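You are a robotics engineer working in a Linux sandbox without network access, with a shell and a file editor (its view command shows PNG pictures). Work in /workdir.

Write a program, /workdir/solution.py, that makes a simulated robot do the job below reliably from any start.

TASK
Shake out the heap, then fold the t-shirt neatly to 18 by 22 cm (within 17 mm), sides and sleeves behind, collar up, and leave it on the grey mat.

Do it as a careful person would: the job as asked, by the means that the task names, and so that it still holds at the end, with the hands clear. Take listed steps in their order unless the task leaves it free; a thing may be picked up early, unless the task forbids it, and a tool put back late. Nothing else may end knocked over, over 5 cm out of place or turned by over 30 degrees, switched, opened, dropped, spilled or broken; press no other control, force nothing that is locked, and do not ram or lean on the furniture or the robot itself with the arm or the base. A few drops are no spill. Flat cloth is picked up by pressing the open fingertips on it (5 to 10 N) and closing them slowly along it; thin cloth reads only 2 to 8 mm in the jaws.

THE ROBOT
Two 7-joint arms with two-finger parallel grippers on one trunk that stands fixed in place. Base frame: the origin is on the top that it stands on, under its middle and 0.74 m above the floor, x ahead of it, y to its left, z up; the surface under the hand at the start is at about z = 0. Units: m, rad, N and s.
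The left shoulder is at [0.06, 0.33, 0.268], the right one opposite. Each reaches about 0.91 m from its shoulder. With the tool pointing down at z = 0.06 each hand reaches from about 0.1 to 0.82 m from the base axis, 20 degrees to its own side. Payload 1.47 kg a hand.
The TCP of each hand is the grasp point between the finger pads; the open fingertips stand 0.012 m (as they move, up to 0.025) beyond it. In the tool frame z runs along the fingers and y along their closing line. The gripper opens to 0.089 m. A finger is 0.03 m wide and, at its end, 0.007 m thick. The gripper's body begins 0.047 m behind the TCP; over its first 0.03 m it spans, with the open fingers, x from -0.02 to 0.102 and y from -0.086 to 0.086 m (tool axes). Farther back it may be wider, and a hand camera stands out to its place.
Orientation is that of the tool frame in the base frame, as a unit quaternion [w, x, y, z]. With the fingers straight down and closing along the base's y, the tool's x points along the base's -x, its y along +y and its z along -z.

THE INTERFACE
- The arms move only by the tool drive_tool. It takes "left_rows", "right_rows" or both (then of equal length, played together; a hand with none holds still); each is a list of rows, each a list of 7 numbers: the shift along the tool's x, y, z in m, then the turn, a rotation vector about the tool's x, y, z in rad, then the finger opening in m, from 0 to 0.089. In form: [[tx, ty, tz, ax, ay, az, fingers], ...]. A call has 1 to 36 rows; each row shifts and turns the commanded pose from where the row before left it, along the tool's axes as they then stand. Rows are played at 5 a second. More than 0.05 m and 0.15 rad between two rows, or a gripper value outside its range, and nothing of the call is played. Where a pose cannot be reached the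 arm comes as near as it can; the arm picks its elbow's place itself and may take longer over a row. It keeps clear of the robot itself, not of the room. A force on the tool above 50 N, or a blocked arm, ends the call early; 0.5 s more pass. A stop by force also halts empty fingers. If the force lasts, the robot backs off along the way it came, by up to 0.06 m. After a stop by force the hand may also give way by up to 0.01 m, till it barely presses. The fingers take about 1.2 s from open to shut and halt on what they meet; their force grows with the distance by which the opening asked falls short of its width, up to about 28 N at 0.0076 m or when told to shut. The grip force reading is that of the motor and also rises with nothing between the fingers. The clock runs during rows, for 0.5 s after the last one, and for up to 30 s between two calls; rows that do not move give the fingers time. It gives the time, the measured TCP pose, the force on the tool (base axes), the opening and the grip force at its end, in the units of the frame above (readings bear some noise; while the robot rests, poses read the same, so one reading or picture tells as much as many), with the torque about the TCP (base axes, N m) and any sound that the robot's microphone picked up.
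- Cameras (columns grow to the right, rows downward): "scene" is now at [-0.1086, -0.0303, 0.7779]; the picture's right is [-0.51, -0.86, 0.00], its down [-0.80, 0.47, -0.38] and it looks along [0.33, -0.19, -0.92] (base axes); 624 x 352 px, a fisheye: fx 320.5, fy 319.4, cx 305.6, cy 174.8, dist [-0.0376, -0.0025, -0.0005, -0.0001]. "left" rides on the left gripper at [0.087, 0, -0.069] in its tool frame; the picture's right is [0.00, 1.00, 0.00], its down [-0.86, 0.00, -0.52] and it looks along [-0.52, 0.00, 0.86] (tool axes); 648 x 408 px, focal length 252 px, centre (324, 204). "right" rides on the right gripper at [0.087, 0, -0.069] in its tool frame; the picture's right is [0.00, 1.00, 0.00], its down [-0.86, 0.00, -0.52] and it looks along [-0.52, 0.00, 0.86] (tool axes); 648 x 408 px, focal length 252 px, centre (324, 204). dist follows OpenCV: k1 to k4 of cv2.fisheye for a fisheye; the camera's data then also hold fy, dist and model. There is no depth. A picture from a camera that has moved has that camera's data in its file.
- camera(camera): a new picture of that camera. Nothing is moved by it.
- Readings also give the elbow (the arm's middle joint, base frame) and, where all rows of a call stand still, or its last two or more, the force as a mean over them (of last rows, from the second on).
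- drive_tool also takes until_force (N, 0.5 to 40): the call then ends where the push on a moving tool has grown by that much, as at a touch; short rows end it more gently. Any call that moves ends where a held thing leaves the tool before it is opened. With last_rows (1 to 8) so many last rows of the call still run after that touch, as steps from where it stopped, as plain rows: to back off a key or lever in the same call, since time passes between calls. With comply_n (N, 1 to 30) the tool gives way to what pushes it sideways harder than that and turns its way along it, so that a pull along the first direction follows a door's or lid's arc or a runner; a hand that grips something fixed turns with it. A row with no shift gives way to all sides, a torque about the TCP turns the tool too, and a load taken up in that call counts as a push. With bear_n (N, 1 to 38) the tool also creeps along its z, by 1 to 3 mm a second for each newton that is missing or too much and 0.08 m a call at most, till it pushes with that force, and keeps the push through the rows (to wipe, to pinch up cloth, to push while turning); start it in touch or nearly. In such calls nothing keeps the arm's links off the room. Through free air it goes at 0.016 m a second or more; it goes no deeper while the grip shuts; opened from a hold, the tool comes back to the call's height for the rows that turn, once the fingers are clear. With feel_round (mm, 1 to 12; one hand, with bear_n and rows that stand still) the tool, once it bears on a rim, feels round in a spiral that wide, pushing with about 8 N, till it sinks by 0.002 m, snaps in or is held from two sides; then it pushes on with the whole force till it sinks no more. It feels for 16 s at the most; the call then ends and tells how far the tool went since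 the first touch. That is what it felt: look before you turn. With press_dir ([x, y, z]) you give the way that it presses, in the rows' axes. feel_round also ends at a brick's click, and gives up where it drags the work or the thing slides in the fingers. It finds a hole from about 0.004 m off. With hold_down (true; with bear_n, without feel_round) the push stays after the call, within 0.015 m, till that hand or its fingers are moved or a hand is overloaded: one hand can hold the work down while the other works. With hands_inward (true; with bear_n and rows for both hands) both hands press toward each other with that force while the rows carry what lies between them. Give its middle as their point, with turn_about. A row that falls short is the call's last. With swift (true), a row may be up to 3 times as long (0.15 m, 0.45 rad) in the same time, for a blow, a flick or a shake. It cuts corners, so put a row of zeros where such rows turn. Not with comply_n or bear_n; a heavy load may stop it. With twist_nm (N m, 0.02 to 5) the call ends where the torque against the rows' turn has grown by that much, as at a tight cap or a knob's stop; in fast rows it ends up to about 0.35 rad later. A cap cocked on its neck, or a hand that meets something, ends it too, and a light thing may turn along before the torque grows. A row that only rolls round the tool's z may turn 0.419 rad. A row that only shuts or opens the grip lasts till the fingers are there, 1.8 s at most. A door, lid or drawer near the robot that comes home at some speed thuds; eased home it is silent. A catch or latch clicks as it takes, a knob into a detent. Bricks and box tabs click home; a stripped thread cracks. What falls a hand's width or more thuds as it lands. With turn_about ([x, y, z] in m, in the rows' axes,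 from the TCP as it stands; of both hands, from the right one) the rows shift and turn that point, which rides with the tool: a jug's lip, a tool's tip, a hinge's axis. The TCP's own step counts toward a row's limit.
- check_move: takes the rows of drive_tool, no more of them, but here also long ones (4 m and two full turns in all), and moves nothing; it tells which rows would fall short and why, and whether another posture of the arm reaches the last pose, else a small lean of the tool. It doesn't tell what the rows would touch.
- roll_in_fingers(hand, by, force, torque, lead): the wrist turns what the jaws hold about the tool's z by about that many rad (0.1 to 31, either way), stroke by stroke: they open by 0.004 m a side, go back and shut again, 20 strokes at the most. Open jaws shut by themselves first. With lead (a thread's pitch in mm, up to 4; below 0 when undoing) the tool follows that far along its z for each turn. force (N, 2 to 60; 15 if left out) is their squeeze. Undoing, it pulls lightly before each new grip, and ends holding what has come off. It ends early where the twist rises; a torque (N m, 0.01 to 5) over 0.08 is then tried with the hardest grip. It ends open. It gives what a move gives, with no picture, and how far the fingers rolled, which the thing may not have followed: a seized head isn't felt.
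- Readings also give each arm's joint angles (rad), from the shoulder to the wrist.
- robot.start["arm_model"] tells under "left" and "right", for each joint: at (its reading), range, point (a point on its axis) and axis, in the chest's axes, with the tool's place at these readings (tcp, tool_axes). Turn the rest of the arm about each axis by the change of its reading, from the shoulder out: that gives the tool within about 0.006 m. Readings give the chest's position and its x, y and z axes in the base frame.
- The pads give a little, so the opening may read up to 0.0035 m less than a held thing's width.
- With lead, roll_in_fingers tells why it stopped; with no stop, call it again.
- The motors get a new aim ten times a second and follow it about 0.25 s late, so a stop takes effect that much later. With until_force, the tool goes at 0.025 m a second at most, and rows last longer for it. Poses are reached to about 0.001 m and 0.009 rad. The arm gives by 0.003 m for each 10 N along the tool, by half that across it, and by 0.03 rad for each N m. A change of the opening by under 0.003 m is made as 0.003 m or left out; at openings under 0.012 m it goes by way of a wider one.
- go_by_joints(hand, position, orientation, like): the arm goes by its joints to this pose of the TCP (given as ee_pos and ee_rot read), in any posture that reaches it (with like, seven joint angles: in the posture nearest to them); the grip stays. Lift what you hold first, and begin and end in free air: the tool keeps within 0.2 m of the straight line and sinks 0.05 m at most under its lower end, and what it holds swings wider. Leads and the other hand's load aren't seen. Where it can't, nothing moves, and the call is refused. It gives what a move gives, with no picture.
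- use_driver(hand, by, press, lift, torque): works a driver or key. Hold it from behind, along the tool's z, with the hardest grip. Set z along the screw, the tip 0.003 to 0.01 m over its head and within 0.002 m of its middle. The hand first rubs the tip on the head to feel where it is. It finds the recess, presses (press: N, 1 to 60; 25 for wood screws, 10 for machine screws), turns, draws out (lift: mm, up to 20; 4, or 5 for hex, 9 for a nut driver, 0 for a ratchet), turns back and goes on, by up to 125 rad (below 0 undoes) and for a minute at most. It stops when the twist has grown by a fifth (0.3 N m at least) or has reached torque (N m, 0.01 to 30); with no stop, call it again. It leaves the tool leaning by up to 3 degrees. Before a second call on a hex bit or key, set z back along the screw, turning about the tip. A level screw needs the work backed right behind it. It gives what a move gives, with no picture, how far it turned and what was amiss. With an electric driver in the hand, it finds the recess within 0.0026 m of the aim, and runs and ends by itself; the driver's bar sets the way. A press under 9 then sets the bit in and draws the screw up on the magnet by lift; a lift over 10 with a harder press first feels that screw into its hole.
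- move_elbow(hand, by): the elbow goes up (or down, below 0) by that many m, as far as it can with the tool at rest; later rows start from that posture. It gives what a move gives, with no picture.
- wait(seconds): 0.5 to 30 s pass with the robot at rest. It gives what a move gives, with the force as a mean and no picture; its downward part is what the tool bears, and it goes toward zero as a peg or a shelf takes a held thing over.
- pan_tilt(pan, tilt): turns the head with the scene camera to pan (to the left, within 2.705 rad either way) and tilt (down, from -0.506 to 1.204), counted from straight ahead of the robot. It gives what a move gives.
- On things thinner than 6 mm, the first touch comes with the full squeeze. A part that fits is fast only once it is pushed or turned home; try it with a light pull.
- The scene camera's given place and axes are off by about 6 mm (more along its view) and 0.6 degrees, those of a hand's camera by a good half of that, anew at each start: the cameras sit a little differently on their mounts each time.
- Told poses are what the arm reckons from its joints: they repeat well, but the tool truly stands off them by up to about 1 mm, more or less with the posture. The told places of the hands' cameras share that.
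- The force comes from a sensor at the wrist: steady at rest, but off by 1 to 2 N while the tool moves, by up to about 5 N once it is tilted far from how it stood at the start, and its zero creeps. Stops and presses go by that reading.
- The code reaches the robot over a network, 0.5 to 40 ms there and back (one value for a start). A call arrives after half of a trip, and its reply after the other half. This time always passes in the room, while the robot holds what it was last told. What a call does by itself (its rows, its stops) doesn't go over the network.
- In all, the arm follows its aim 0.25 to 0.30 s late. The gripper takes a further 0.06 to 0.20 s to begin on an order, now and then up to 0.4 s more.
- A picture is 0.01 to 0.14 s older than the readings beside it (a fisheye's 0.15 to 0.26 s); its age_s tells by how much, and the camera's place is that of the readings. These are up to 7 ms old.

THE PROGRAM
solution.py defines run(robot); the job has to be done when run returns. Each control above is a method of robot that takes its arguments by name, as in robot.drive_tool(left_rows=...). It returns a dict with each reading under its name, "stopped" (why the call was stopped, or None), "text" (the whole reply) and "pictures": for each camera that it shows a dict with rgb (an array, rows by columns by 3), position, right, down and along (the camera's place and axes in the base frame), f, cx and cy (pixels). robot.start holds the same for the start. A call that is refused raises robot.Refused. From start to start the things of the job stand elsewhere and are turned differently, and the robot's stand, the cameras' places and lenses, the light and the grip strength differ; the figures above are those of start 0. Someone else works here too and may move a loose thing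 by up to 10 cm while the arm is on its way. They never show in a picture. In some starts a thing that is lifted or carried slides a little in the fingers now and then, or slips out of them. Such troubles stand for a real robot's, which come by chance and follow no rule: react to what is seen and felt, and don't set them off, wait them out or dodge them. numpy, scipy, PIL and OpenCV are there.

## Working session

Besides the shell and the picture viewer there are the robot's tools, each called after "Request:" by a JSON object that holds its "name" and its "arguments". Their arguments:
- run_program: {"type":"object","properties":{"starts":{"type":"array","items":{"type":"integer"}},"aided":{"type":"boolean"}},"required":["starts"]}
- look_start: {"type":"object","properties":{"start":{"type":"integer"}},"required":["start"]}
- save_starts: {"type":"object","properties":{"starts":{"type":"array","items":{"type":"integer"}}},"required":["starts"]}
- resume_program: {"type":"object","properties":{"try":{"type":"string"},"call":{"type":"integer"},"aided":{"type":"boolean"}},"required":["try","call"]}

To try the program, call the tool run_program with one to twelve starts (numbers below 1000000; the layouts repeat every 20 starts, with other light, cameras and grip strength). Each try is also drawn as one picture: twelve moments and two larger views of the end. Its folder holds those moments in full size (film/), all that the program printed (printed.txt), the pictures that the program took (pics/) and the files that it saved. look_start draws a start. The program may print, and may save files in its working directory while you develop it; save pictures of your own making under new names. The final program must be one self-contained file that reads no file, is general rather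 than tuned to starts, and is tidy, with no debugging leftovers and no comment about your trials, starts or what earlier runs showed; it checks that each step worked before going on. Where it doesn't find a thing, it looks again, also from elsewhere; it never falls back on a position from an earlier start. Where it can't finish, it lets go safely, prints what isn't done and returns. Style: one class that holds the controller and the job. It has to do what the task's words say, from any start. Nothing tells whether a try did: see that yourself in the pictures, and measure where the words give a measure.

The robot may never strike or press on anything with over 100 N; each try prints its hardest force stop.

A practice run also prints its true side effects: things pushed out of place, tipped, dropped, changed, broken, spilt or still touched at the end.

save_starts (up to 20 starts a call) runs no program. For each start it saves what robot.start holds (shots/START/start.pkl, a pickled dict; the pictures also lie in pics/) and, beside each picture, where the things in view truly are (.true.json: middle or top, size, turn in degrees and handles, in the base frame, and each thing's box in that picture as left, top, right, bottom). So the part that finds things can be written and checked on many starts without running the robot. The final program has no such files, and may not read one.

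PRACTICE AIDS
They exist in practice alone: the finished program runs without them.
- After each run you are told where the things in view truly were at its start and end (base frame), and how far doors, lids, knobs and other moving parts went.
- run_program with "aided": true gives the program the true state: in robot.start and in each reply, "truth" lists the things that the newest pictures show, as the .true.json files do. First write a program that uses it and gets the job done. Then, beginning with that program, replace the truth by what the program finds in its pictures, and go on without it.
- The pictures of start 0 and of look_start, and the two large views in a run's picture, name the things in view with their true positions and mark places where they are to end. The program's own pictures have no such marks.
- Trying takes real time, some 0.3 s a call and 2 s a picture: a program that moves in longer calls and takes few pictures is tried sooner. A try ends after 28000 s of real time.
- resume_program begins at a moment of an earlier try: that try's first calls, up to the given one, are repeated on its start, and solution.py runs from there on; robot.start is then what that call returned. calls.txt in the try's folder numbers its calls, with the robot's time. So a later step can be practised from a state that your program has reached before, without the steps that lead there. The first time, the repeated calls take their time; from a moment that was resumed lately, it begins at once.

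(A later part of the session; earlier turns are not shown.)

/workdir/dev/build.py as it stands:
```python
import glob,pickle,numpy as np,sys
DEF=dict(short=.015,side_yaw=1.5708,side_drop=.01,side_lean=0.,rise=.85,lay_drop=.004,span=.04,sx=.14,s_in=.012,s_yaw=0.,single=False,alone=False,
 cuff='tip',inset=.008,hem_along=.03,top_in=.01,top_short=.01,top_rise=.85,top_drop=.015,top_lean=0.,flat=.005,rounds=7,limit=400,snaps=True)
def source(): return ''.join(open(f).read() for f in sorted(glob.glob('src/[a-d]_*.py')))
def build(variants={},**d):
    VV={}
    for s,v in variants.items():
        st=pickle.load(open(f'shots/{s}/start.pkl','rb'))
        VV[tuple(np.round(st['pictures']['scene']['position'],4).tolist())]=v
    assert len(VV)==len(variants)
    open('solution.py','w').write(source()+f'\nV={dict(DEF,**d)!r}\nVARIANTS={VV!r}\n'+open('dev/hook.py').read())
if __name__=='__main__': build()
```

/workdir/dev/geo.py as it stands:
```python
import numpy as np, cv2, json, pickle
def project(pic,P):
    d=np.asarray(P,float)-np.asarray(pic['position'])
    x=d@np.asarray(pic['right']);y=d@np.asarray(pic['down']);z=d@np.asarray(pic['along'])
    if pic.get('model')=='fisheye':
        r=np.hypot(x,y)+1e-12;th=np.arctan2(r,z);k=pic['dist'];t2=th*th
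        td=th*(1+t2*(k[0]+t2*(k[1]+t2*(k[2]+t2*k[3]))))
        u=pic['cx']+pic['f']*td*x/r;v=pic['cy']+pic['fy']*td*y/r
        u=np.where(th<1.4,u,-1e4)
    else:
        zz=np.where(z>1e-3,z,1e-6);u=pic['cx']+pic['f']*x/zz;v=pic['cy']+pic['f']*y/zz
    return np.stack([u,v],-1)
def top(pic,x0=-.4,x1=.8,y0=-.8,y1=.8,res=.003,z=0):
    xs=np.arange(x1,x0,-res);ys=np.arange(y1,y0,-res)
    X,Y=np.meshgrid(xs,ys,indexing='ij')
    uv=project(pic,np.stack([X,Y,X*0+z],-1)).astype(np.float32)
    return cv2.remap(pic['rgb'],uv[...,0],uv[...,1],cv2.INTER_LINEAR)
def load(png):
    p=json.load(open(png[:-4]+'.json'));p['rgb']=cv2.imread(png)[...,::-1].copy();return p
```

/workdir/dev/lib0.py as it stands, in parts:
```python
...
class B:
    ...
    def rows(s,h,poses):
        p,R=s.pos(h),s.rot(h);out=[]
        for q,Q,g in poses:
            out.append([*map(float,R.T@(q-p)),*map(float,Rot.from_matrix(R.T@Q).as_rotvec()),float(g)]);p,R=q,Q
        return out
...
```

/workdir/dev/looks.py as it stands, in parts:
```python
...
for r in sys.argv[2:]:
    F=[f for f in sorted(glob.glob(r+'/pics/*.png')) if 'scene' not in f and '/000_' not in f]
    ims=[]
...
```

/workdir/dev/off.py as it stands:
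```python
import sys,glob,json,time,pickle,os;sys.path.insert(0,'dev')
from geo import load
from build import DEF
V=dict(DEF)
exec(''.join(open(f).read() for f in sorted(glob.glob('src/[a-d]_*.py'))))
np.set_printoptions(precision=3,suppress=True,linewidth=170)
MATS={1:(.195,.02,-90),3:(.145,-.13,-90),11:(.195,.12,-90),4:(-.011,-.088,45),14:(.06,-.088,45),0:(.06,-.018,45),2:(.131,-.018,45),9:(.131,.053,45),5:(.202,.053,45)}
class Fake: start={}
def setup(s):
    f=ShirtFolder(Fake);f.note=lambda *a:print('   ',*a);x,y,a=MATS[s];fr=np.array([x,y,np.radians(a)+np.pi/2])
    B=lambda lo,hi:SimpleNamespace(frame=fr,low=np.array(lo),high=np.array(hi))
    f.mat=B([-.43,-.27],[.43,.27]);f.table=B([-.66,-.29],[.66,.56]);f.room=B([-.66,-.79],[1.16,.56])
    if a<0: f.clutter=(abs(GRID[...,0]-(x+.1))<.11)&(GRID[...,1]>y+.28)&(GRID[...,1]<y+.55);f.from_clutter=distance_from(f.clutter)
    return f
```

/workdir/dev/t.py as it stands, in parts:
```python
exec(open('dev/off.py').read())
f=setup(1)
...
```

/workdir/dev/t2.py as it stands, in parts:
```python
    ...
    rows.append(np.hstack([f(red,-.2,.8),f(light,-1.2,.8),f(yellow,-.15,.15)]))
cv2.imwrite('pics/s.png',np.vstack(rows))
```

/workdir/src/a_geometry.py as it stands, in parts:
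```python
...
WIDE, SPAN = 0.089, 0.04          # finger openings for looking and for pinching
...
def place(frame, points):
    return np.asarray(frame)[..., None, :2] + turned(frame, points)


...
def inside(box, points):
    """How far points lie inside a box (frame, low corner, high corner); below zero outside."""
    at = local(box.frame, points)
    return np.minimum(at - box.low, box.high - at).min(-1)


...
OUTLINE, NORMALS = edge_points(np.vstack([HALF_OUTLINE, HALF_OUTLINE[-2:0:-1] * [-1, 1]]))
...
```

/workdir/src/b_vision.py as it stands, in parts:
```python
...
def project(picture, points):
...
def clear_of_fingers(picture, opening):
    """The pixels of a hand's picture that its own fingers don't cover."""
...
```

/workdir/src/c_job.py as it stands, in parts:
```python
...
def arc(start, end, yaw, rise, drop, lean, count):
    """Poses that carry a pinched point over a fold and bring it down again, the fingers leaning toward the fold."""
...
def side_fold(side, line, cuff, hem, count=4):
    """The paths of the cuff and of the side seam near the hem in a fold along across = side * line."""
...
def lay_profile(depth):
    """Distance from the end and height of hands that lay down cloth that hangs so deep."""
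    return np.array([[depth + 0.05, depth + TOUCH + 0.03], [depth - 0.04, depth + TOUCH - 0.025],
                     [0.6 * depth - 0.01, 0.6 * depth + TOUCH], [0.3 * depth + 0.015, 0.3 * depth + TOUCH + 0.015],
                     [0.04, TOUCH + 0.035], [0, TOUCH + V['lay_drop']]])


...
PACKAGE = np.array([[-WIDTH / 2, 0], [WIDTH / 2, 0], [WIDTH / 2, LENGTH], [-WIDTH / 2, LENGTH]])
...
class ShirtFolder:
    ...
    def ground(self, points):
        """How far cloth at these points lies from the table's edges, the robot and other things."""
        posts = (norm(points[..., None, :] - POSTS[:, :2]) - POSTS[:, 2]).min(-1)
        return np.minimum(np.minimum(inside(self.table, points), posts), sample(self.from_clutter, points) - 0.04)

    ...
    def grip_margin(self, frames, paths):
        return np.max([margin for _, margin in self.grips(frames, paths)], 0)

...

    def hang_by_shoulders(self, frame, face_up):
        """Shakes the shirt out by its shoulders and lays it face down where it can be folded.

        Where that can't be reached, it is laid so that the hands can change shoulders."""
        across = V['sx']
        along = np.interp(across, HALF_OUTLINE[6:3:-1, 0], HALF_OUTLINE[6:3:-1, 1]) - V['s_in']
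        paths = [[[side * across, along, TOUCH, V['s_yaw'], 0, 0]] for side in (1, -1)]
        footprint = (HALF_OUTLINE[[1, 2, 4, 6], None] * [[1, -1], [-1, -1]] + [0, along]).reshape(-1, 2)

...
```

Request:
{"name": "run_program", "arguments": {"starts": [1,3,6,7,8,11,12,19,21,27,31,39], "aided": true}}

```text
start 1: the program ran to its end; ended at 251 s after 141 calls; force stops 0; side effects: none; picture: runs/012_start1/film.png
truly, at the start (base frame, m): grey mat top [0.195, 0.02, 0.0], turned -90.0 degrees; yellow t-shirt middle [0.336, -0.485, 0.032], its own corners (two of the hem, then the upper outer ends) [[0.345, -0.406, 0.001], [0.339, -0.479, 0.001], [0.228, -0.513, 0.001], [0.421, -0.446, 0.001]], the middle of its top edge [0.295, -0.563, 0.005], 20% lying open
truly, at the end (base frame, m): grey mat top [0.195, 0.02, 0.0], turned -90.0 degrees; yellow t-shirt middle [0.298, -0.302, 0.013], its own corners (two of the hem, then the upper outer ends) [[0.353, -0.416, 0.003], [0.291, -0.556, 0.026], [0.391, -0.274, 0.005], [0.308, -0.078, 0.027]], the middle of its top edge [0.355, -0.168, 0.002], 34% lying open; tea towel middle [0.296, 0.433, 0.017], its own corners [[0.334, 0.561, 0.001], [0.306, 0.468, 0.001], [0.186, 0.341, 0.001], [0.399, 0.377, 0.001]], 30% lying open
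t250.7 r2012 p30 LIMIT t250.7 r2012 p30 end

start 3: the program ran to its end; ended at 251 s after 129 calls; force stops 0; side effects: none; picture: runs/012_start3/film.png
truly, at the start (base frame, m): grey mat top [0.145, -0.13, 0.0], turned -90.0 degrees; yellow t-shirt middle [0.197, -0.62, 0.032], its own corners (two of the hem, then the upper outer ends) [[0.181, -0.542, 0.001], [0.198, -0.613, 0.001], [0.103, -0.68, 0.001], [0.265, -0.556, 0.001]], the middle of its top edge [0.183, -0.706, 0.005], 21% lying open
truly, at the end (base frame, m): grey mat top [0.145, -0.13, 0.0], turned -90.0 degrees; yellow t-shirt middle [0.327, -0.418, 0.009], its own corners (two of the hem, then the upper outer ends) [[0.43, -0.379, 0.015], [0.216, -0.163, 0.009], [0.513, -0.297, 0.001], [0.252, -0.663, 0.029]], the middle of its top edge [0.402, -0.529, 0.002], 56% lying open; tea towel middle [0.245, 0.283, 0.017], its own corners [[0.284, 0.411, 0.001], [0.256, 0.318, 0.001], [0.136, 0.191, 0.001], [0.349, 0.227, 0.001]], 30% lying open
Starting over: the shirt no longer lies where it was seen
t251.2 r1748 p29 LIMIT t251.2 r1748 p29 end

start 6: the program ran to its end; ended at 253 s after 127 calls; force stops 0; side effects: tee is still touched; picture: runs/012_start6/film.png
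truly, at the start (base frame, m): grey mat top [0.195, -0.08, 0.0], turned -90.0 degrees; yellow t-shirt middle [0.308, -0.606, 0.032], its own corners (two of the hem, then the upper outer ends) [[0.29, -0.528, 0.001], [0.309, -0.599, 0.001], [0.216, -0.668, 0.001], [0.375, -0.54, 0.001]], the middle of its top edge [0.296, -0.692, 0.005], 20% lying open
truly, at the end (base frame, m): grey mat top [0.195, -0.08, 0.0], turned -90.0 degrees; yellow t-shirt middle [0.46, -0.256, 0.315], its own corners (two of the hem, then the upper outer ends) [[0.493, -0.305, 0.207], [0.422, -0.514, 0.405], [0.466, -0.361, 0.12], [0.484, -0.021, 0.393]], the middle of its top edge [0.469, -0.123, 0.236], 18% lying open
t253.0 r1939 p28 LIMIT t253.0 r1939 p28 end

start 7: the program ran to its end; ended at 251 s after 129 calls; force stops 0; side effects: tee is still touched; picture: runs/012_start7/film.png
truly, at the start (base frame, m): grey mat top [0.195, 0.02, 0.0], turned -90.0 degrees; yellow t-shirt middle [0.333, -0.463, 0.032], its own corners (two of the hem, then the upper outer ends) [[0.347, -0.384, 0.001], [0.337, -0.457, 0.001], [0.224, -0.485, 0.001], [0.42, -0.429, 0.001]], the middle of its top edge [0.289, -0.538, 0.005], 21% lying open
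truly, at the end (base frame, m): grey mat top [0.195, 0.02, 0.0], turned -90.0 degrees; yellow t-shirt middle [0.412, -0.314, 0.369], its own corners (two of the hem, then the upper outer ends) [[0.438, -0.028, 0.401], [0.445, -0.185, 0.253], [0.416, -0.52, 0.312], [0.445, -0.326, 0.295]], the middle of its top edge [0.371, -0.481, 0.332], 19% lying open
t250.7 r1938 p30 LIMIT t250.7 r1938 p30 end

start 8: the program ran to its end; ended at 251 s after 132 calls; force stops 0; side effects: none; picture: runs/012_start8/film.png
truly, at the start (base frame, m): grey mat top [0.195, 0.02, 0.0], turned -90.0 degrees; yellow t-shirt middle [0.24, -0.442, 0.032], its own corners (two of the hem, then the upper outer ends) [[0.223, -0.364, 0.001], [0.241, -0.435, 0.001], [0.147, -0.502, 0.001], [0.308, -0.377, 0.001]], the middle of its top edge [0.227, -0.528, 0.005], 20% lying open
truly, at the end (base frame, m): grey mat top [0.195, 0.02, 0.0], turned -90.0 degrees; yellow t-shirt middle [0.311, -0.357, 0.011], its own corners (two of the hem, then the upper outer ends) [[0.318, -0.376, 0.027], [0.318, -0.615, 0.015], [0.418, -0.402, 0.002], [0.436, -0.171, 0.008]], the middle of its top edge [0.289, -0.193, 0.012], 40% lying open
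Starting over: the shirt no longer lies where it was seen
Starting over: the shirt no longer lies where it was seen
t250.7 r1954 p29 LIMIT t250.7 r1954 p29 end

start 11: the program ran to its end; ended at 226 s after 122 calls; force stops 0; side effects: none; picture: runs/012_start11/film.png
truly, at the start (base frame, m): grey mat top [0.195, 0.12, 0.0], turned -90.0 degrees; yellow t-shirt middle [0.312, -0.377, 0.032], its own corners (two of the hem, then the upper outer ends) [[0.32, -0.298, 0.001], [0.315, -0.371, 0.001], [0.205, -0.407, 0.001], [0.396, -0.336, 0.001]], the middle of its top edge [0.273, -0.455, 0.005], 21% lying open
truly, at the end (base frame, m): grey mat top [0.195, 0.12, 0.0], turned -90.0 degrees; yellow t-shirt middle [0.362, -0.266, 0.006], its own corners (two of the hem, then the upper outer ends) [[0.3, 0.018, 0.009], [0.459, -0.252, 0.02], [0.239, -0.501, 0.017], [0.543, -0.171, 0.01]], the middle of its top edge [0.448, -0.402, 0.003], 62% lying open; tea towel middle [0.295, 0.533, 0.017], its own corners [[0.334, 0.661, 0.001], [0.306, 0.568, 0.001], [0.186, 0.441, 0.001], [0.399, 0.477, 0.001]], 30% lying open
Starting over: the shirt no longer lies where it was seen
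Starting over: the shirt no longer lies where it was seen
Starting over: the shirt no longer lies where it was seen
t218.7 r1584 p29 setback the shirt no longer lies where it was seen t226.3 r1596 p29 end

start 12: the program ran to its end; ended at 253 s after 124 calls; force stops 0; side effects: tee is still touched; picture: runs/012_start12/film.png
truly, at the start (base frame, m): grey mat top [0.195, 0.12, 0.0], turned -90.0 degrees; yellow t-shirt middle [0.339, -0.371, 0.032], its own corners (two of the hem, then the upper outer ends) [[0.337, -0.291, 0.001], [0.342, -0.364, 0.001], [0.237, -0.414, 0.001], [0.417, -0.319, 0.001]], the middle of its top edge [0.311, -0.453, 0.005], 20% lying open
truly, at the end (base frame, m): grey mat top [0.195, 0.12, 0.0], turned -90.0 degrees; yellow t-shirt middle [0.329, -0.192, 0.006], its own corners (two of the hem, then the upper outer ends) [[0.509, -0.016, 0.012], [0.532, -0.323, 0.002], [0.269, -0.437, 0.01], [0.228, 0.038, 0.012]], the middle of its top edge [0.326, -0.191, 0.002], 69% lying open
t253.1 r2000 p29 LIMIT t253.1 r2000 p29 end

start 19: the program ran to its end; ended at 201 s after 115 calls; force stops 0; side effects: none; picture: runs/012_start19/film.png
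truly, at the start (base frame, m): grey mat top [0.195, 0.02, 0.0], turned -90.0 degrees; yellow t-shirt middle [0.349, -0.516, 0.032], its own corners (two of the hem, then the upper outer ends) [[0.365, -0.438, 0.001], [0.353, -0.51, 0.001], [0.239, -0.535, 0.001], [0.437, -0.484, 0.001]], the middle of its top edge [0.303, -0.59, 0.005], 21% lying open
truly, at the end (base frame, m): grey mat top [0.195, 0.02, 0.0], turned -90.0 degrees; yellow t-shirt middle [0.308, -0.311, 0.009], its own corners (two of the hem, then the upper outer ends) [[0.26, -0.583, 0.013], [0.413, -0.326, 0.013], [0.228, -0.1, 0.01], [0.498, -0.373, 0.003]], the middle of its top edge [0.318, -0.186, 0.002], 47% lying open; tea towel middle [0.296, 0.433, 0.017], its own corners [[0.334, 0.561, 0.001], [0.306, 0.468, 0.001], [0.186, 0.341, 0.001], [0.399, 0.377, 0.001]], 30% lying open
Starting over: the shirt no longer lies where it was seen
Starting over: the shirt no longer lies where it was seen
Starting over: the shirt no longer lies where it was seen
Starting over: the shirt no longer lies where it was seen
t192.5 r1292 p25 setback the shirt no longer lies where it was seen t201.4 r1311 p25 end

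start 21: the program ran to its end; ended at 251 s after 129 calls; force stops 0; side effects: tee is still touched; picture: runs/012_start21/film.png
truly, at the start (base frame, m): grey mat top [0.195, 0.02, 0.0], turned -90.0 degrees; yellow t-shirt middle [0.336, -0.485, 0.032], its own corners (two of the hem, then the upper outer ends) [[0.345, -0.406, 0.001], [0.339, -0.479, 0.001], [0.228, -0.513, 0.001], [0.421, -0.446, 0.001]], the middle of its top edge [0.296, -0.562, 0.005], 20% lying open
truly, at the end (base frame, m): grey mat top [0.195, 0.02, 0.0], turned -90.0 degrees; yellow t-shirt middle [0.422, -0.325, 0.328], its own corners (two of the hem, then the upper outer ends) [[0.351, -0.098, 0.357], [0.401, -0.255, 0.218], [0.456, -0.548, 0.401], [0.465, -0.379, 0.252]], the middle of its top edge [0.439, -0.464, 0.269], 19% lying open
t250.6 r2068 p29 LIMIT t250.6 r2068 p29 end

start 27: the program ran to its end; ended at 199 s after 115 calls; force stops 0; side effects: none; picture: runs/012_start27/film.png
truly, at the start (base frame, m): grey mat top [0.195, 0.02, 0.0], turned -90.0 degrees; yellow t-shirt middle [0.333, -0.462, 0.032], its own corners (two of the hem, then the upper outer ends) [[0.347, -0.384, 0.001], [0.337, -0.457, 0.001], [0.224, -0.484, 0.001], [0.421, -0.428, 0.001]], the middle of its top edge [0.289, -0.538, 0.005], 21% lying open
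truly, at the end (base frame, m): grey mat top [0.195, 0.02, 0.0], turned -90.0 degrees; yellow t-shirt middle [0.336, -0.28, 0.006], its own corners (two of the hem, then the upper outer ends) [[0.306, -0.563, 0.016], [0.432, -0.298, 0.016], [0.188, -0.059, 0.007], [0.531, -0.369, 0.001]], the middle of its top edge [0.423, -0.132, 0.002], 63% lying open; tea towel middle [0.295, 0.433, 0.017], its own corners [[0.334, 0.561, 0.001], [0.306, 0.468, 0.001], [0.186, 0.341, 0.001], [0.399, 0.377, 0.001]], 30% lying open
Starting over: the shirt no longer lies where it was seen
Starting over: the shirt no longer lies where it was seen
Starting over: the shirt no longer lies where it was seen
Starting over: the shirt no longer lies where it was seen
t189.9 r1083 p25 setback the shirt no longer lies where it was seen t199.5 r1093 p25 end

start 31: the program ran to its end; ended at 251 s after 134 calls; force stops 0; side effects: none; picture: runs/012_start31/film.png
truly, at the start (base frame, m): grey mat top [0.195, 0.12, 0.0], turned -90.0 degrees; yellow t-shirt middle [0.312, -0.377, 0.032], its own corners (two of the hem, then the upper outer ends) [[0.32, -0.298, 0.001], [0.315, -0.371, 0.001], [0.205, -0.407, 0.001], [0.396, -0.336, 0.001]], the middle of its top edge [0.273, -0.455, 0.005], 21% lying open
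truly, at the end (base frame, m): grey mat top [0.195, 0.12, 0.0], turned -90.0 degrees; yellow t-shirt middle [0.307, -0.244, 0.012], its own corners (two of the hem, then the upper outer ends) [[0.408, -0.24, 0.002], [0.293, -0.471, 0.004], [0.313, -0.456, 0.009], [0.269, 0.023, 0.015]], the middle of its top edge [0.375, -0.202, 0.012], 34% lying open; tea towel middle [0.295, 0.533, 0.017], its own corners [[0.334, 0.661, 0.001], [0.306, 0.568, 0.001], [0.186, 0.441, 0.001], [0.399, 0.477, 0.001]], 30% lying open
t244.4 r2101 p30 held [('l', 0.0033, array([0.272, 0.043, 0.033]), [-0.3, -1.9,  t251.4 r2121 p30 end

start 39: the program ran to its end; ended at 172 s after 107 calls; force stops 0; side effects: none; picture: runs/012_start39/film.png
truly, at the start (base frame, m): grey mat top [0.195, 0.02, 0.0], turned -90.0 degrees; yellow t-shirt middle [0.349, -0.516, 0.032], its own corners (two of the hem, then the upper outer ends) [[0.365, -0.438, 0.001], [0.353, -0.51, 0.001], [0.239, -0.535, 0.001], [0.437, -0.484, 0.001]], the middle of its top edge [0.303, -0.59, 0.005], 21% lying open
truly, at the end (base frame, m): grey mat top [0.195, 0.02, 0.0], turned -90.0 degrees; yellow t-shirt middle [0.344, -0.287, 0.007], its own corners (two of the hem, then the upper outer ends) [[0.281, -0.561, 0.002], [0.462, -0.362, 0.019], [0.348, -0.056, 0.01], [0.488, -0.368, 0.001]], the middle of its top edge [0.404, -0.134, 0.002], 52% lying open; tea towel middle [0.296, 0.433, 0.017], its own corners [[0.334, 0.561, 0.001], [0.306, 0.468, 0.001], [0.186, 0.341, 0.001], [0.399, 0.377, 0.001]], 30% lying open
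Starting over: the shirt no longer lies where it was seen
Starting over: the shirt no longer lies where it was seen
Starting over: the shirt no longer lies where it was seen
Starting over: the shirt no longer lies where it was seen
Starting over: the shirt no longer lies where it was seen
t163.9 r738 p23 setback the shirt no longer lies where it was seen t171.6 r749 p23 end
```

```bash
cd /workdir; cat > dev/lk.py <<'E'
# one row per run: every look, seen from above, centred on the shirt
exec(open('dev/off.py').read())
import re
def crop(p,c,half=.33,res=.003,z=.005):
    n=int(2*half/res);g=np.stack(np.mgrid[0:n,0:n],-1)*-res+c+half
    return cv2.remap(p['rgb'],project(p,np.dstack([g,g[...,0]*0+z])),None,1)[...,::-1].copy()
if __name__=='__main__':
  res=float(sys.argv[1]);rows=[]
  for r in sys.argv[2:]:
    L=open(r+'/log.txt').read().split('\n');ims=[]
    for i,l in enumerate(L):
        m=re.match(r't(\S+) r\d+ p(\d+) look \[(.*?)\] (\S+) (\d+)',l)
        if not m:continue
        F=sorted(f for f in glob.glob(r+'/pics/*.png') if '/000_' not in f);p=load(F[int(m[2])-1])
        c=np.array(m[3].split(),float);im=crop(p,c,.31,res)
        act=''
        for l2 in L[i+1:]:
            w=l2.split()
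            if len(w)<4:continue
            if w[3]=='look':break
            if w[3]=='yoke':act+='y%.1f '%(float(w[-1])*1e3)
            if w[3] in('tip','ends','shoulders','setback','side','half'):act+=w[3][:4]+' '
            if w[3] in('tip','ends','carry'):
                for q in re.findall(r"'(?:left|right)': array\(\[\[?(.*?)\]",l2):
                    q=np.array(q.split(','),float);cv2.circle(im,tuple(np.int32((c+.31-q[:2])/res)[::-1].tolist()),4,(0,0,255),1)
        cv2.putText(im,'%s t%d'%(r.split('start')[1],float(m[1])),(3,14),0,.5,(0,255,0),1);cv2.putText(im,act,(3,im.shape[0]-5),0,.45,(255,255,255),1);ims.append(im)
    rows.append(ims)
  n=max(map(len,rows));cv2.imwrite('pics/s.png',np.vstack([np.hstack(r+[r[0]*0]*(n-len(r))) for r in rows]))
E
python3 dev/lk.py .003 runs/012_start{1,3,6,7,8,11}; sed 's/TRUTH.*//' runs/012_start1/log.txt | cut -c1-200 | head -70
```

```text
t0.0 r0 p0 V {'sx': 0.14, 's_in': 0.012, 's_yaw': 0, 'side_yaw': 1.57, 'inset': 0.008, 'cuff': 'tip', 'side_lean': 0, 'alone': 0, 'top_in': 0.01, 'top_lean': 0}
t16.8 r27 p4 map namespace(frame=array([0.18 , 0.   , 1.562]), low=array([-0.254, -0.396]), high=array([0.29 , 0.464])) namespace(frame=array([0.18 , 0.   , 1.562]), low=array([-0.27 , -0.628]), high=
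t20.9 r34 p5 look [ 0.334 -0.482] 0.0288 0 True 
t20.9 r34 p5 whole [ 0.206 -0.151  5.081] 0.0126 False
t20.9 r34 p5 yoke [ 0.206 -0.151  5.081] 0.0076
t20.9 r35 p5 tip {'right': array([ 0.229, -0.511,  0.028, -0.291,  0.   ,  0.   ])} [ 0.515 -0.57   2.049] 0.0397
t24.8 r39 p5 elbow right -0.0900 [-0.0841, -0.2831, 0.524] [ 0.229 -0.511  0.12  -0.291  0.     0.   ]
t24.8 r41 p6 hover right [-0.006  0.   ] 0.0086 0.0546
t30.1 r101 p6 held [('r', 0.0032, array([ 0.225, -0.512,  0.027]), [-0.4, -0.4, 5.4])]
t36.7 r172 p6 held [('r', 0.0032, array([ 0.398, -0.347,  0.571]), [0.0, 0.3, -1.0])]
t44.2 r255 p6 held [('r', 0.0032, array([ 0.514, -0.57 ,  0.032]), [-0.4, 0.9, 2.7])]
t49.9 r291 p7 look [ 0.427 -0.373] 0.0542 0 True 
t49.9 r291 p7 whole [ 0.664 -0.498  2.208] 0.0117 False
t49.9 r291 p7 yoke [ 0.141 -0.547  0.251] 0.0054
t49.9 r292 p7 ends {'left': array([ 0.294, -0.223,  0.028, -0.955,  0.   , -0.   ]), 'right': array([ 0.543, -0.574,  0.028, -0.955,  0.   , -0.   ])} [ 0.28  -0.3   -0.011] 0.0400 -1
t56.0 r301 p8 hover left [-0.008  0.   ] 0.0021 0.0627
t56.0 r302 p9 hover right [-0.008  0.   ] 0.0415 0.0904
t62.5 r376 p9 held [('l', 0.0041, array([ 0.288, -0.225,  0.025]), [0.7, 0.8, 5.7]), ('r', 0.0043, array([ 0.536, -0.575,  0.03 ]), [1.5, 0.5, 5.8])]
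t68.0 r453 p9 held [('l', 0.0041, array([ 0.446, -0.086,  0.43 ]), [-0.4, 0.0, -0.7]), ('r', 0.0041, array([ 0.443, -0.516,  0.43 ]), [0.0, 0.3, -0.4])]
t68.0 r453 p9 stretch 0.4304 0.1521
t68.7 r462 p9 stretch 0.4604 0.5026
t69.5 r471 p9 stretch 0.4904 2.5020
t73.2 r522 p9 held [('l', 0.0041, array([ 0.446, -0.062,  0.43 ]), [-0.3, -1.4, -0.5]), ('r', 0.0041, array([ 0.442, -0.541,  0.43 ]), [0.2, 1.4, -0.4])]
t73.2 r525 p10 snap hang
t77.6 r580 p10 held [('l', 0.0041, array([ 0.283, -0.06 ,  0.032]), [-0.1, -1.2, 0.2]), ('r', 0.0041, array([ 0.277, -0.539,  0.033]), [0.8, 1.3, 1.9])]
t85.7 r606 p11 look [ 0.413 -0.304] 0.1001 0 False 
t85.7 r607 p11 whole [ 0.436 -0.055  4.589] 0.0104 False
t85.7 r607 p11 yoke [ 0.686 -0.267  2.932] 0.0071
t85.7 r608 p11 ends {'left': array([ 0.302, -0.118,  0.028, -0.957,  0.   , -0.   ]), 'right': array([ 0.548, -0.467,  0.028, -0.957,  0.   , -0.   ])} [ 0.267 -0.313 -0.065] 0.0400 -1
t91.7 r616 p12 hover left [-0.006 -0.002] 0.1163 0.1750
t91.7 r617 p13 hover right [-0.008 -0.008] 0.0107 0.0867
t101.4 r742 p13 held [('l', 0.0043, array([ 0.296, -0.121,  0.029]), [-0.3, 0.9, 6.2]), ('r', 0.0032, array([ 0.541, -0.474,  0.027]), [0.4, 0.5, 5.7])]
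t107.7 r818 p13 held [('l', 0.0041, array([ 0.446, -0.111,  0.431]), [-0.4, 0.0, -0.3]), ('r', 0.0032, array([ 0.417, -0.537,  0.43 ]), [-0.1, 0.1, -0.2])]
t107.7 r818 p13 stretch 0.4265 0.0596
t108.6 r829 p13 stretch 0.4565 0.5151
t109.3 r838 p13 stretch 0.4865 1.6788
t110.1 r846 p13 stretch 0.4965 2.4642
t113.8 r898 p13 held [('l', 0.0041, array([ 0.447, -0.081,  0.429]), [-0.3, -1.1, -0.3]), ('r', 0.0032, array([ 0.417, -0.565,  0.43 ]), [0.1, 1.1, -0.5])]
t113.8 r901 p14 snap hang
t118.2 r945 p14 held [('l', 0.0035, array([ 0.283, -0.074,  0.034]), [0.4, -1.3, 2.0]), ('r', 0.0032, array([ 0.25 , -0.555,  0.032]), [0.4, 1.5, -0.2])]
t127.8 r978 p16 look [ 0.37  -0.295] 0.0704 0 False 
t127.8 r978 p16 whole [ 0.102 -0.437  0.709] 0.0103 False
t127.8 r979 p16 yoke [ 0.081 -0.401  0.385] 0.0030
t127.8 r979 p16 ends {'right': array([ 0.246, -0.479,  0.028, -1.951,  0.   ,  0.   ]), 'left': array([ 0.389, -0.12 ,  0.028, -1.951,  0.   ,  0.   ])} [ 0.288 -0.312 -0.069] 0.0351 -1
t134.3 r989 p17 hover right [-0.008 -0.008] 0.0767 0.1416
t134.3 r990 p18 hover left [-0.008 -0.002] 0.0074 0.0649
t139.5 r1033 p18 held [('r', 0.0041, array([ 0.239, -0.488,  0.028]), [0.4, -0.1, 6.1]), ('l', 0.0027, array([ 0.382, -0.123,  0.027]), [-0.1, -0.6, 4.9])]
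t145.7 r1099 p18 held [('r', 0.0041, array([ 0.44 , -0.516,  0.429]), [-0.2, 0.3, -0.3]), ('l', 0.0024, array([ 0.466, -0.131,  0.43 ]), [0.0, -0.1, -0.6])]
t145.7 r1099 p18 stretch 0.3866 0.1926
t147.4 r1111 p18 stretch 0.4166 0.3595
t148.1 r1118 p18 stretch 0.4466 0.8652
t148.9 r1125 p18 stretch 0.4566 1.7098
t149.7 r1132 p18 stretch 0.4666 2.6145
t154.4 r1179 p18 held [('l', 0.0024, array([ 0.471, -0.077,  0.43 ]), [-0.3, -1.1, -0.4]), ('r', 0.0041, array([ 0.447, -0.531,  0.429]), [-0.2, 1.4, -0.2])]
t154.4 r1181 p19 snap hang
t158.8 r1291 p19 held [('l', 0.0024, array([ 0.307, -0.066,  0.033]), [0.2, -1.3, 0.9]), ('r', 0.0041, array([ 0.282, -0.522,  0.032]), [0.2, 1.7, 0.3])]
t168.0 r1335 p21 look [ 0.378 -0.291] 0.0536 0 False 
t168.0 r1335 p21 whole [ 0.429 -0.533  1.531] 0.0115 False
t168.0 r1335 p21 yoke [ 0.702 -0.34   2.866] 0.0072
t168.0 r1335 p21 ends {'right': array([ 0.281, -0.478,  0.028, -2.062,  0.   ,  0.   ]), 'left': array([ 0.462, -0.14 ,  0.028, -2.062,  0.   ,  0.   ])} [ 0.285 -0.29  -0.057] 0.0400 -1
t175.2 r1347 p21 elbow left 0.0782 [0.2191, 0.189, 0.476] [ 0.462 -0.14   0.12  -2.062  0.     0.   ]
t175.2 r1348 p22 hover right [-0.006 -0.008] 0.1462 0.2092
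t175.2 r1349 p23 hover left [-0.008  0.   ] 0.0096 0.0648
t181.9 r1451 p23 held [('r', 0.0076, array([ 0.277, -0.487,  0.029]), [0.9, 0.6, 6.5]), ('l', 0.0027, array([ 0.455, -0.142,  0.026]), [-1.1, 0.3, 5.5])]
t187.4 r1555 p23 held [('r', 0.0073, array([ 0.439, -0.49 ,  0.429]), [0.0, 0.4, -0.5]), ('l', 0.0024, array([ 0.461, -0.108,  0.43 ]), [-0.1, -0.3, -0.9])]
t187.4 r1555 p23 stretch 0.3838 0.3523
t188.1 r1567 p23 stretch 0.4138 0.5020
t189.6 r1587 p23 stretch 0.4438 0.9541
t190.5 r1600 p23 stretch 0.4538 1.3620
t191.3 r1610 p23 stretch 0.4638 1.7029
```

View /workdir/pics/s.png

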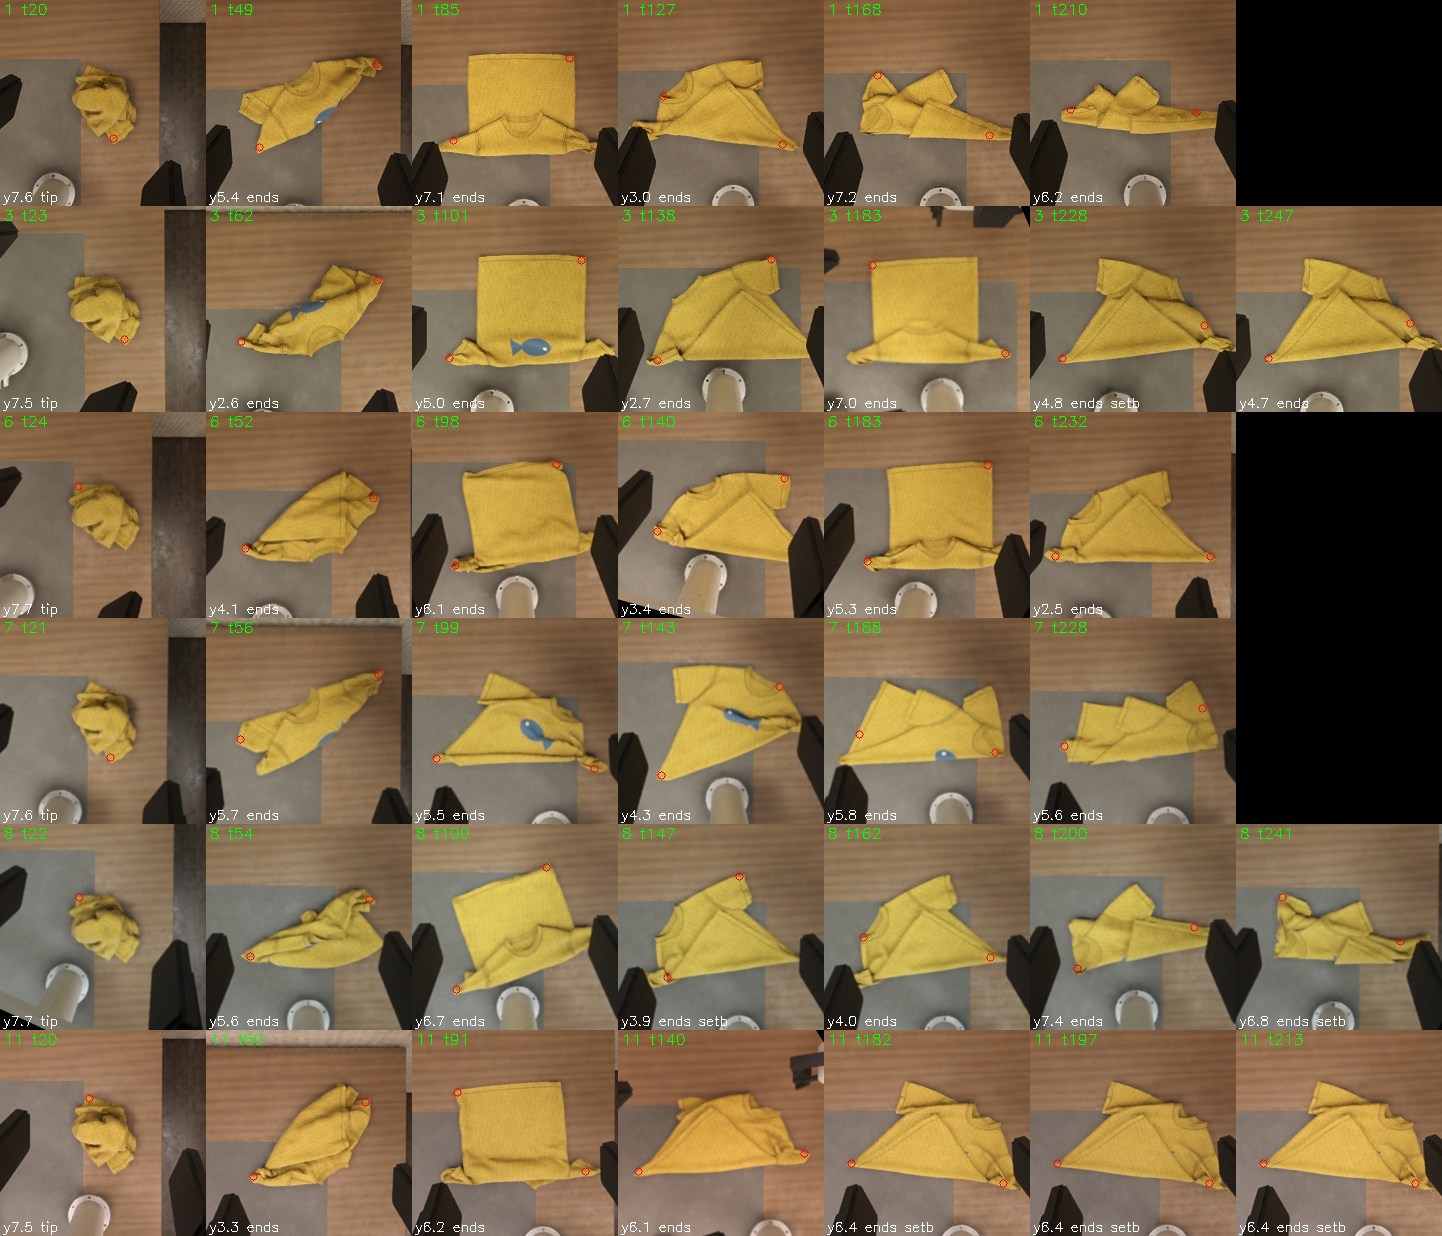

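```bash
cd /workdir && cat > dev/t.py <<'E'
exec(open('dev/off.py').read())
F=sorted(f for f in glob.glob('runs/012_start1/pics/*.png') if '/000_' not in f)
ims=[]
for i,o in((10,WIDE),(11,.04),(9,None),(13,None)):
    p=load(F[i]);print(F[i],p['position'],p['along']);im=p['rgb'][...,::-1].copy()
    if o: 
        c=cv2.findContours(1-clear_of_fingers(p,o),0,1)[0];cv2.drawContours(im,c,-1,(0,0,255),1)
    ims.append(cv2.resize(im,(648,408)))
cv2.imwrite('pics/s.png',np.vstack([np.hstack(ims[:2]),np.hstack(ims[2:])]))
E
python3 dev/t.py; grep -h hover runs/012_start{3,6,7,8,11,12}/log.txt | awk '{print $5,$6,$7,$8,$9,$10}' | head -60 | tr '\n' ';'
```

```text
runs/012_start1/pics/060_right.png [0.4776, -0.2963, 0.5797] [-0.0969, -0.0061, -0.9953]
runs/012_start1/pics/064_left.png [0.3538, -0.1878, 0.1873] [-0.299, 0.4239, -0.855]
runs/012_start1/pics/052_scene.png [-0.0873, -0.0002, 0.7897] [0.5392, -0.0008, -0.8422]
runs/012_start1/pics/078_scene.png [-0.0873, -0.0001, 0.7897] [0.5393, -0.0008, -0.8421]
right [0.004 0.004] 0.0170 0.0447 ;left [0. 0.] 0.0096 0.0096 ;right [-0.004 0.002] 0.0245 0.0479 ;left [ 0.002 -0.002] 0.0118 0.0257;right [-0.002 0. ] 0.0128 0.0246;left [0.002 0.014] 0.0527 0.1323 ;right [-0.002 0. ] 0.0054 0.0150;right [ 0. -0.004] 0.0160 0.0298;left [ 0.002 -0.002] 0.0064 0.0214;left [0.004 0.002] 0.0086 0.0460 ;right [-0.016 -0.01 ] 0.1868 0.2850;right [0. 0.] 0.0202 0.0202 ;left [-0.006 0. ] 0.0106 0.0543;right [0. 0.002] 0.0299 0.0395 ;left [-0.002 0.002] 0.0223 0.0308 ;right [-0.004 0.004] 0.0182 0.0514 ;right [-0.004 -0.002] 0.0075 0.0415 ;left [-0.006 -0.002] 0.0107 0.0448 ;left [-0.004 0. ] 0.0212 0.0637;right [-0.004 0. ] 0.0085 0.0235;right [0. 0.] 0.0160 0.0160 ;left [-0.004 0.002] 0.0809 0.1022 ;right [-0.006 -0.004] 0.0202 0.0711 ;right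 [0. 0.004] 0.0213 0.0405 ;left [ 0. -0.006] 0.0064 0.0530;right [ 0.008 -0.006] 0.0863 0.1470;left [ 0. -0.006] 0.0245 0.0469;left [ 0. -0.006] 0.0149 0.0393;right [ 0. -0.002] 0.0490 0.0650;right [ 0.01 -0.016] 0.0699 0.2002;left [-0.016 0.002] 0.0996 0.1777 ;left [ 0. -0.002] 0.0544 0.0661;right [-0.016 -0.008] 0.0662 0.1206 ;right [-0.006 0. ] 0.0139 0.0545;left [-0.008 0.002] 0.0203 0.1079 ;right [-0.004 -0.002] 0.0235 0.0439 ;left [-0.01 -0.004] 0.0117 0.1298 ;right [-0.002 -0.004] 0.0107 0.0405 ;left [-0.014 0.006] 0.1844 0.2783 ;right [-0.004 -0.01 ] 0.0715 0.1334;left [-0.008 -0.004] 0.0096 0.0705 ;left [-0.006 0. ] 0.0256 0.0660;right [-0.006 -0.016] 0.1493 0.2463 ;right [-0.006 -0.016] 0.1908 0.3049 ;right [-0.002 0. ] 0.0107 0.0277;left [-0.012 0.002] 0.0128 0.1170 ;right [-0.004 -0.004] 0.0139 0.0481 ;right [-0.006 -0.004] 0.0655 0.1332 ;left [-0.004 0.002] 0.0107 0.0437 ;left [-0.002 0. ] 0.0053 0.0223;right [ 0.006 -0.004] 0.0181 0.0704;left [-0.008 0.002] 0.0096 0.0918 ;right [-0.006 -0.016] 0.1926 0.2840 ;left [-0.008 0.002] 0.0085 0.0832 ;right [-0.006 -0.016] 0.1981 0.2918 ;left [-0.008 0. ] 0.0096 0.0884;right [-0.004 -0.016] 0.2058 0.2964 ;right [0.002 0. ] 0.0149 0.0180;left [-0.006 0.002] 0.0118 0.0642 ;right [-0.01 0.004] 0.0266 0.0904 ;
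```

View /workdir/pics/s.png

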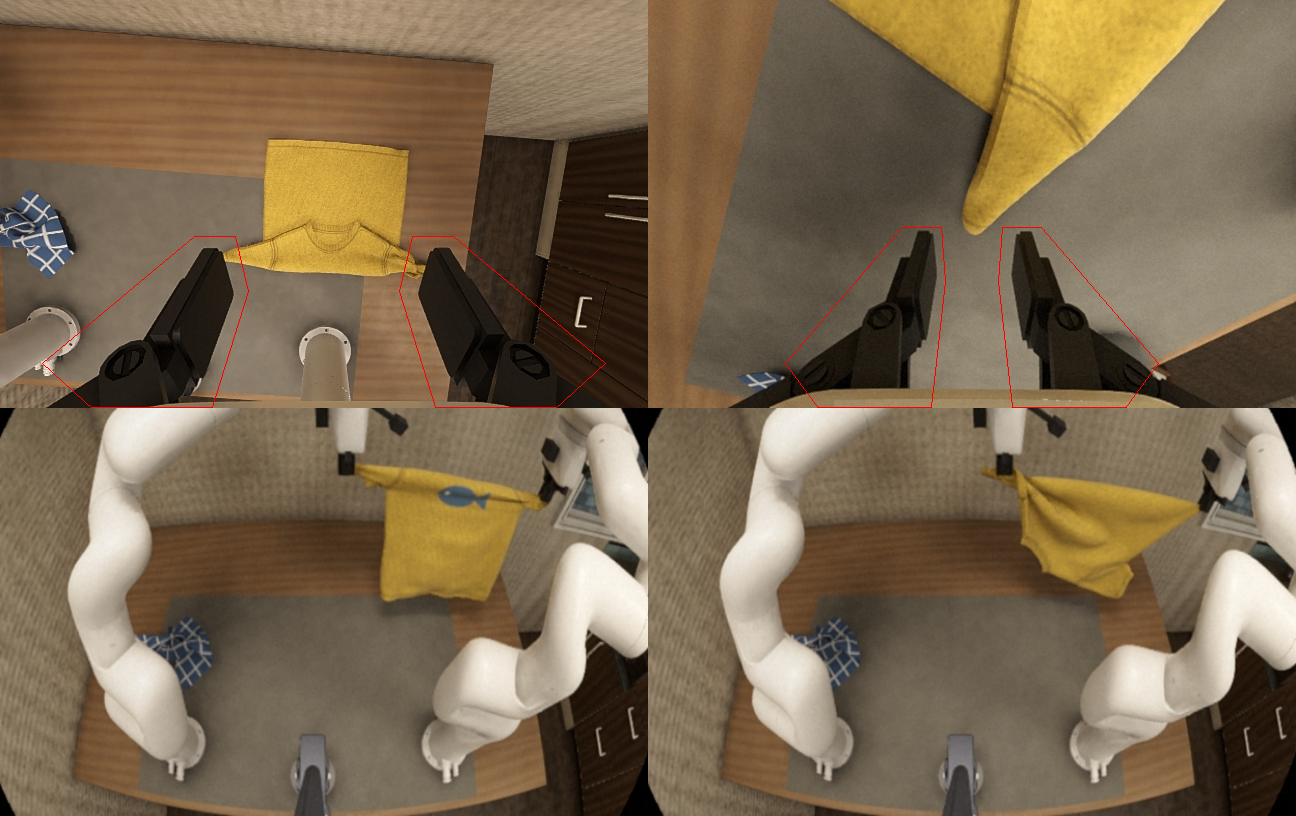

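```bash
cd /workdir && cat > dev/feas.py <<'E'
exec(open('dev/off.py').read())
def terms(f,frames):
    T={}
    T['flat']=f.ground(place(frames,OUTLINE[::8])).min(-1)+0.01
    along=.39
    lay=np.concatenate([place(frames,[[0,along]])[...,0,:],frames[...,2:]+np.pi],-1)
    prof=lay_profile(along)
    paths=[[[s*.13,along-d,z,0,0,0] for d,z in prof] for s in(1,-1)]
    paths2=[[[s*.13,along-d,z,np.pi/2,0,0] for d,z in prof] for s in(1,-1)]
    T['lay']=np.maximum(f.grip_margin(frames,paths),f.grip_margin(frames,paths2))
    for side in(1,-1):
        two=[];one=[]
        for yaw in(0,np.pi/2):
            V['side_yaw']=yaw
            p=side_fold(side,.09,(side*.235,.32),(side*.15,.04))
            two.append(f.grip_margin(frames,p));one.append([f.grip_margin(frames,[q]) for q in p])
        T['two%d'%side]=np.max(two,0);T['one%d'%side]=np.max(one,0).min(0)
    T['last2']=f.grip_margin(frames,[arc((s*.066,.418),(s*.066,.02),np.pi*(s<0),.17,.015,0,5) for s in(1,-1)])
    T['last1']=f.grip_margin(frames,[arc((0,.418),(0,.02),0,.17,.015,0,5)])
    T['mat']=inside(f.mat,place(frames,PACKAGE)).min(-1)
    return T
if __name__=='__main__':
  for lay in map(int,sys.argv[1:]):
    f=setup(lay)
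    fr=f.random.uniform([0.05,-.55,-np.pi],[.85,.65,np.pi],(300000,3))
    fr=fr[f.ground(place(fr,OUTLINE[::8])).min(-1)>-.02];fr=fr[place(fr,OUTLINE[::8])[...,0].min(-1)>.03][:25000]
    T=terms(f,fr)
    sd=lambda k:np.minimum(T[k+'1'],T[k+'-1'])
    anyside=np.minimum(np.maximum(T['one1'],T['two1']),np.maximum(T['one-1'],T['two-1']))
    base=np.minimum(T['flat'],T['lay'])
    O={'lay':base,'2/2':np.min([base,sd('two'),T['last2']],0),'2/2/mat':np.min([base,sd('two'),T['last2'],T['mat']],0),'2/1':np.min([base,sd('two'),T['last1']],0),'1/2':np.min([base,anyside,T['last2']],0),
       '1/1':np.min([base,anyside,T['last1']],0),'1/1/mat':np.min([base,anyside,T['last1'],T['mat']],0),'2/-':np.min([base,sd('two')],0)}
    b=np.round(np.degrees(fr[:,2])/20).astype(int)%18
    print('layout',lay,len(fr),' '*1,' '.join('%4d'%(k*20 if k<=9 else k*20-360) for k in list(range(10,18))+list(range(10))))
    for k,s in O.items():
        print('%-15s'%k,' '.join('%4d'%(1000*s[b==j].max()) if (b==j).any() and s[b==j].max()>-.03 else '   .' for j in list(range(10,18))+list(range(10))),fr[s.argmax()])
E
(python3 dev/feas.py 4 14 0 > /tmp/a.txt &  python3 dev/feas.py 2 9 1 3 > /tmp/b.txt; wait); cat /tmp/a.txt /tmp/b.txt
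```

```text
layout 4 872   -160 -140 -120 -100  -80  -60  -40  -20    0   20   40   60   80  100  120  140  160  180
lay               -4    3    .    .    .  -29   -9    .    .    .   -1    0    .    .    .  -28    .    . [ 0.464  0.223 -2.542]
2/2                .    .    .    .    .    .    .    .    .    .    .    .    .    .    .    .    .    . [ 0.208 -0.066  1.007]
2/2/mat            .    .    .    .    .    .    .    .    .    .    .    .    .    .    .    .    .    . [ 0.208 -0.066  1.007]
2/1                .  -23    .    .    .    .    .    .    .    .  -14  -17    .    .    .    .    .    . [0.159 0.053 0.695]
1/2                .    .    .    .    .    .    .    .    .    .    .    .    .    .    .    .    .    . [ 0.496  0.184 -2.669]
1/1                .  -22    .    .    .    .  -27    .    .    .  -14  -16    .    .    .    .    .    . [0.159 0.053 0.695]
1/1/mat            .    .    .    .    .    .    .    .    .    .  -15  -16    .    .    .    .    .    . [0.155 0.011 0.831]
2/-                .  -23    .    .    .    .  -18    .    .    .  -14  -17    .    .    .  -29    .    . [0.159 0.053 0.695]
layout 14 4493   -160 -140 -120 -100  -80  -60  -40  -20    0   20   40   60   80  100  120  140  160  180
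lay               11   12   11   -4   -7    2    3   -8  -15    0   11   15   -4    .  -12    7    5  -21 [ 0.208 -0.066  1.007]
2/2                .    .    .    .  -21  -23    .    .    .    .    .    .    .    .    .    .    .    . [ 0.185  0.208 -1.289]
2/2/mat            .    .    .    .  -21  -23    .    .    .    .    .    .    .    .    .    .    .    . [ 0.185  0.208 -1.289]
2/1               -9   -3   -3  -15  -14   -3  -10    .  -22  -14    3  -13    .    .  -16  -14    .    . [0.165 0.011 0.7  ]
1/2                .    .    .    .  -21  -23    .    .    .    .    .    .    .    .    .    .    .    . [ 0.185  0.208 -1.289]
1/1               -5   -1   -3  -15   -7   -3   -2  -10  -22  -14    3  -13  -23    .  -16  -14    .    . [0.165 0.011 0.7  ]
1/1/mat            .    .    .    .   -7   -3  -10  -26  -22  -14    3  -13  -23    .  -25    .    .    . [0.165 0.011 0.7  ]
2/-               -9   -3   -3  -15  -14    2   -2    .  -20   -4    3  -13    .    .  -12   -2  -26    . [0.165 0.011 0.7  ]
layout 0 3552   -160 -140 -120 -100  -80  -60  -40  -20    0   20   40   60   80  100  120  140  160  180
lay               -4    5  -29    .    .  -29   -9   -3    .    .   -1    0    .    .    .  -17   -9  -24 [ 0.478  0.22  -2.577]
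2/2                .    .    .    .    .    .    .    .    .    .    .    .    .    .    .    .    .    . [ 0.208 -0.066  1.007]
2/2/mat            .    .    .    .    .    .    .    .    .    .    .    .    .    .    .    .    .    . [ 0.208 -0.066  1.007]
2/1                .  -22    .    .    .    .    .    .    .    .  -13  -16    .    .    .    .    .    . [0.159 0.053 0.695]
1/2                .    .    .    .    .    .    .    .    .    .    .    .    .    .    .    .    .    . [ 0.496  0.184 -2.669]
1/1                .  -21    .    .    .    .  -18  -12    .    .  -13  -16    .    .    .  -18  -20    . [ 0.198  0.276 -0.354]
1/1/mat            .  -26    .    .    .    .  -23  -26    .    .  -13  -16    .    .    .    .    .    . [0.159 0.053 0.695]
2/-                .  -22    .    .    .    .  -18    .    .    .  -13  -16    .    .    .  -29    .    . [0.159 0.053 0.695]bash:  3627 Killed                     python3 dev/feas.py 2 9 1 3 > /tmp/b.txt
```

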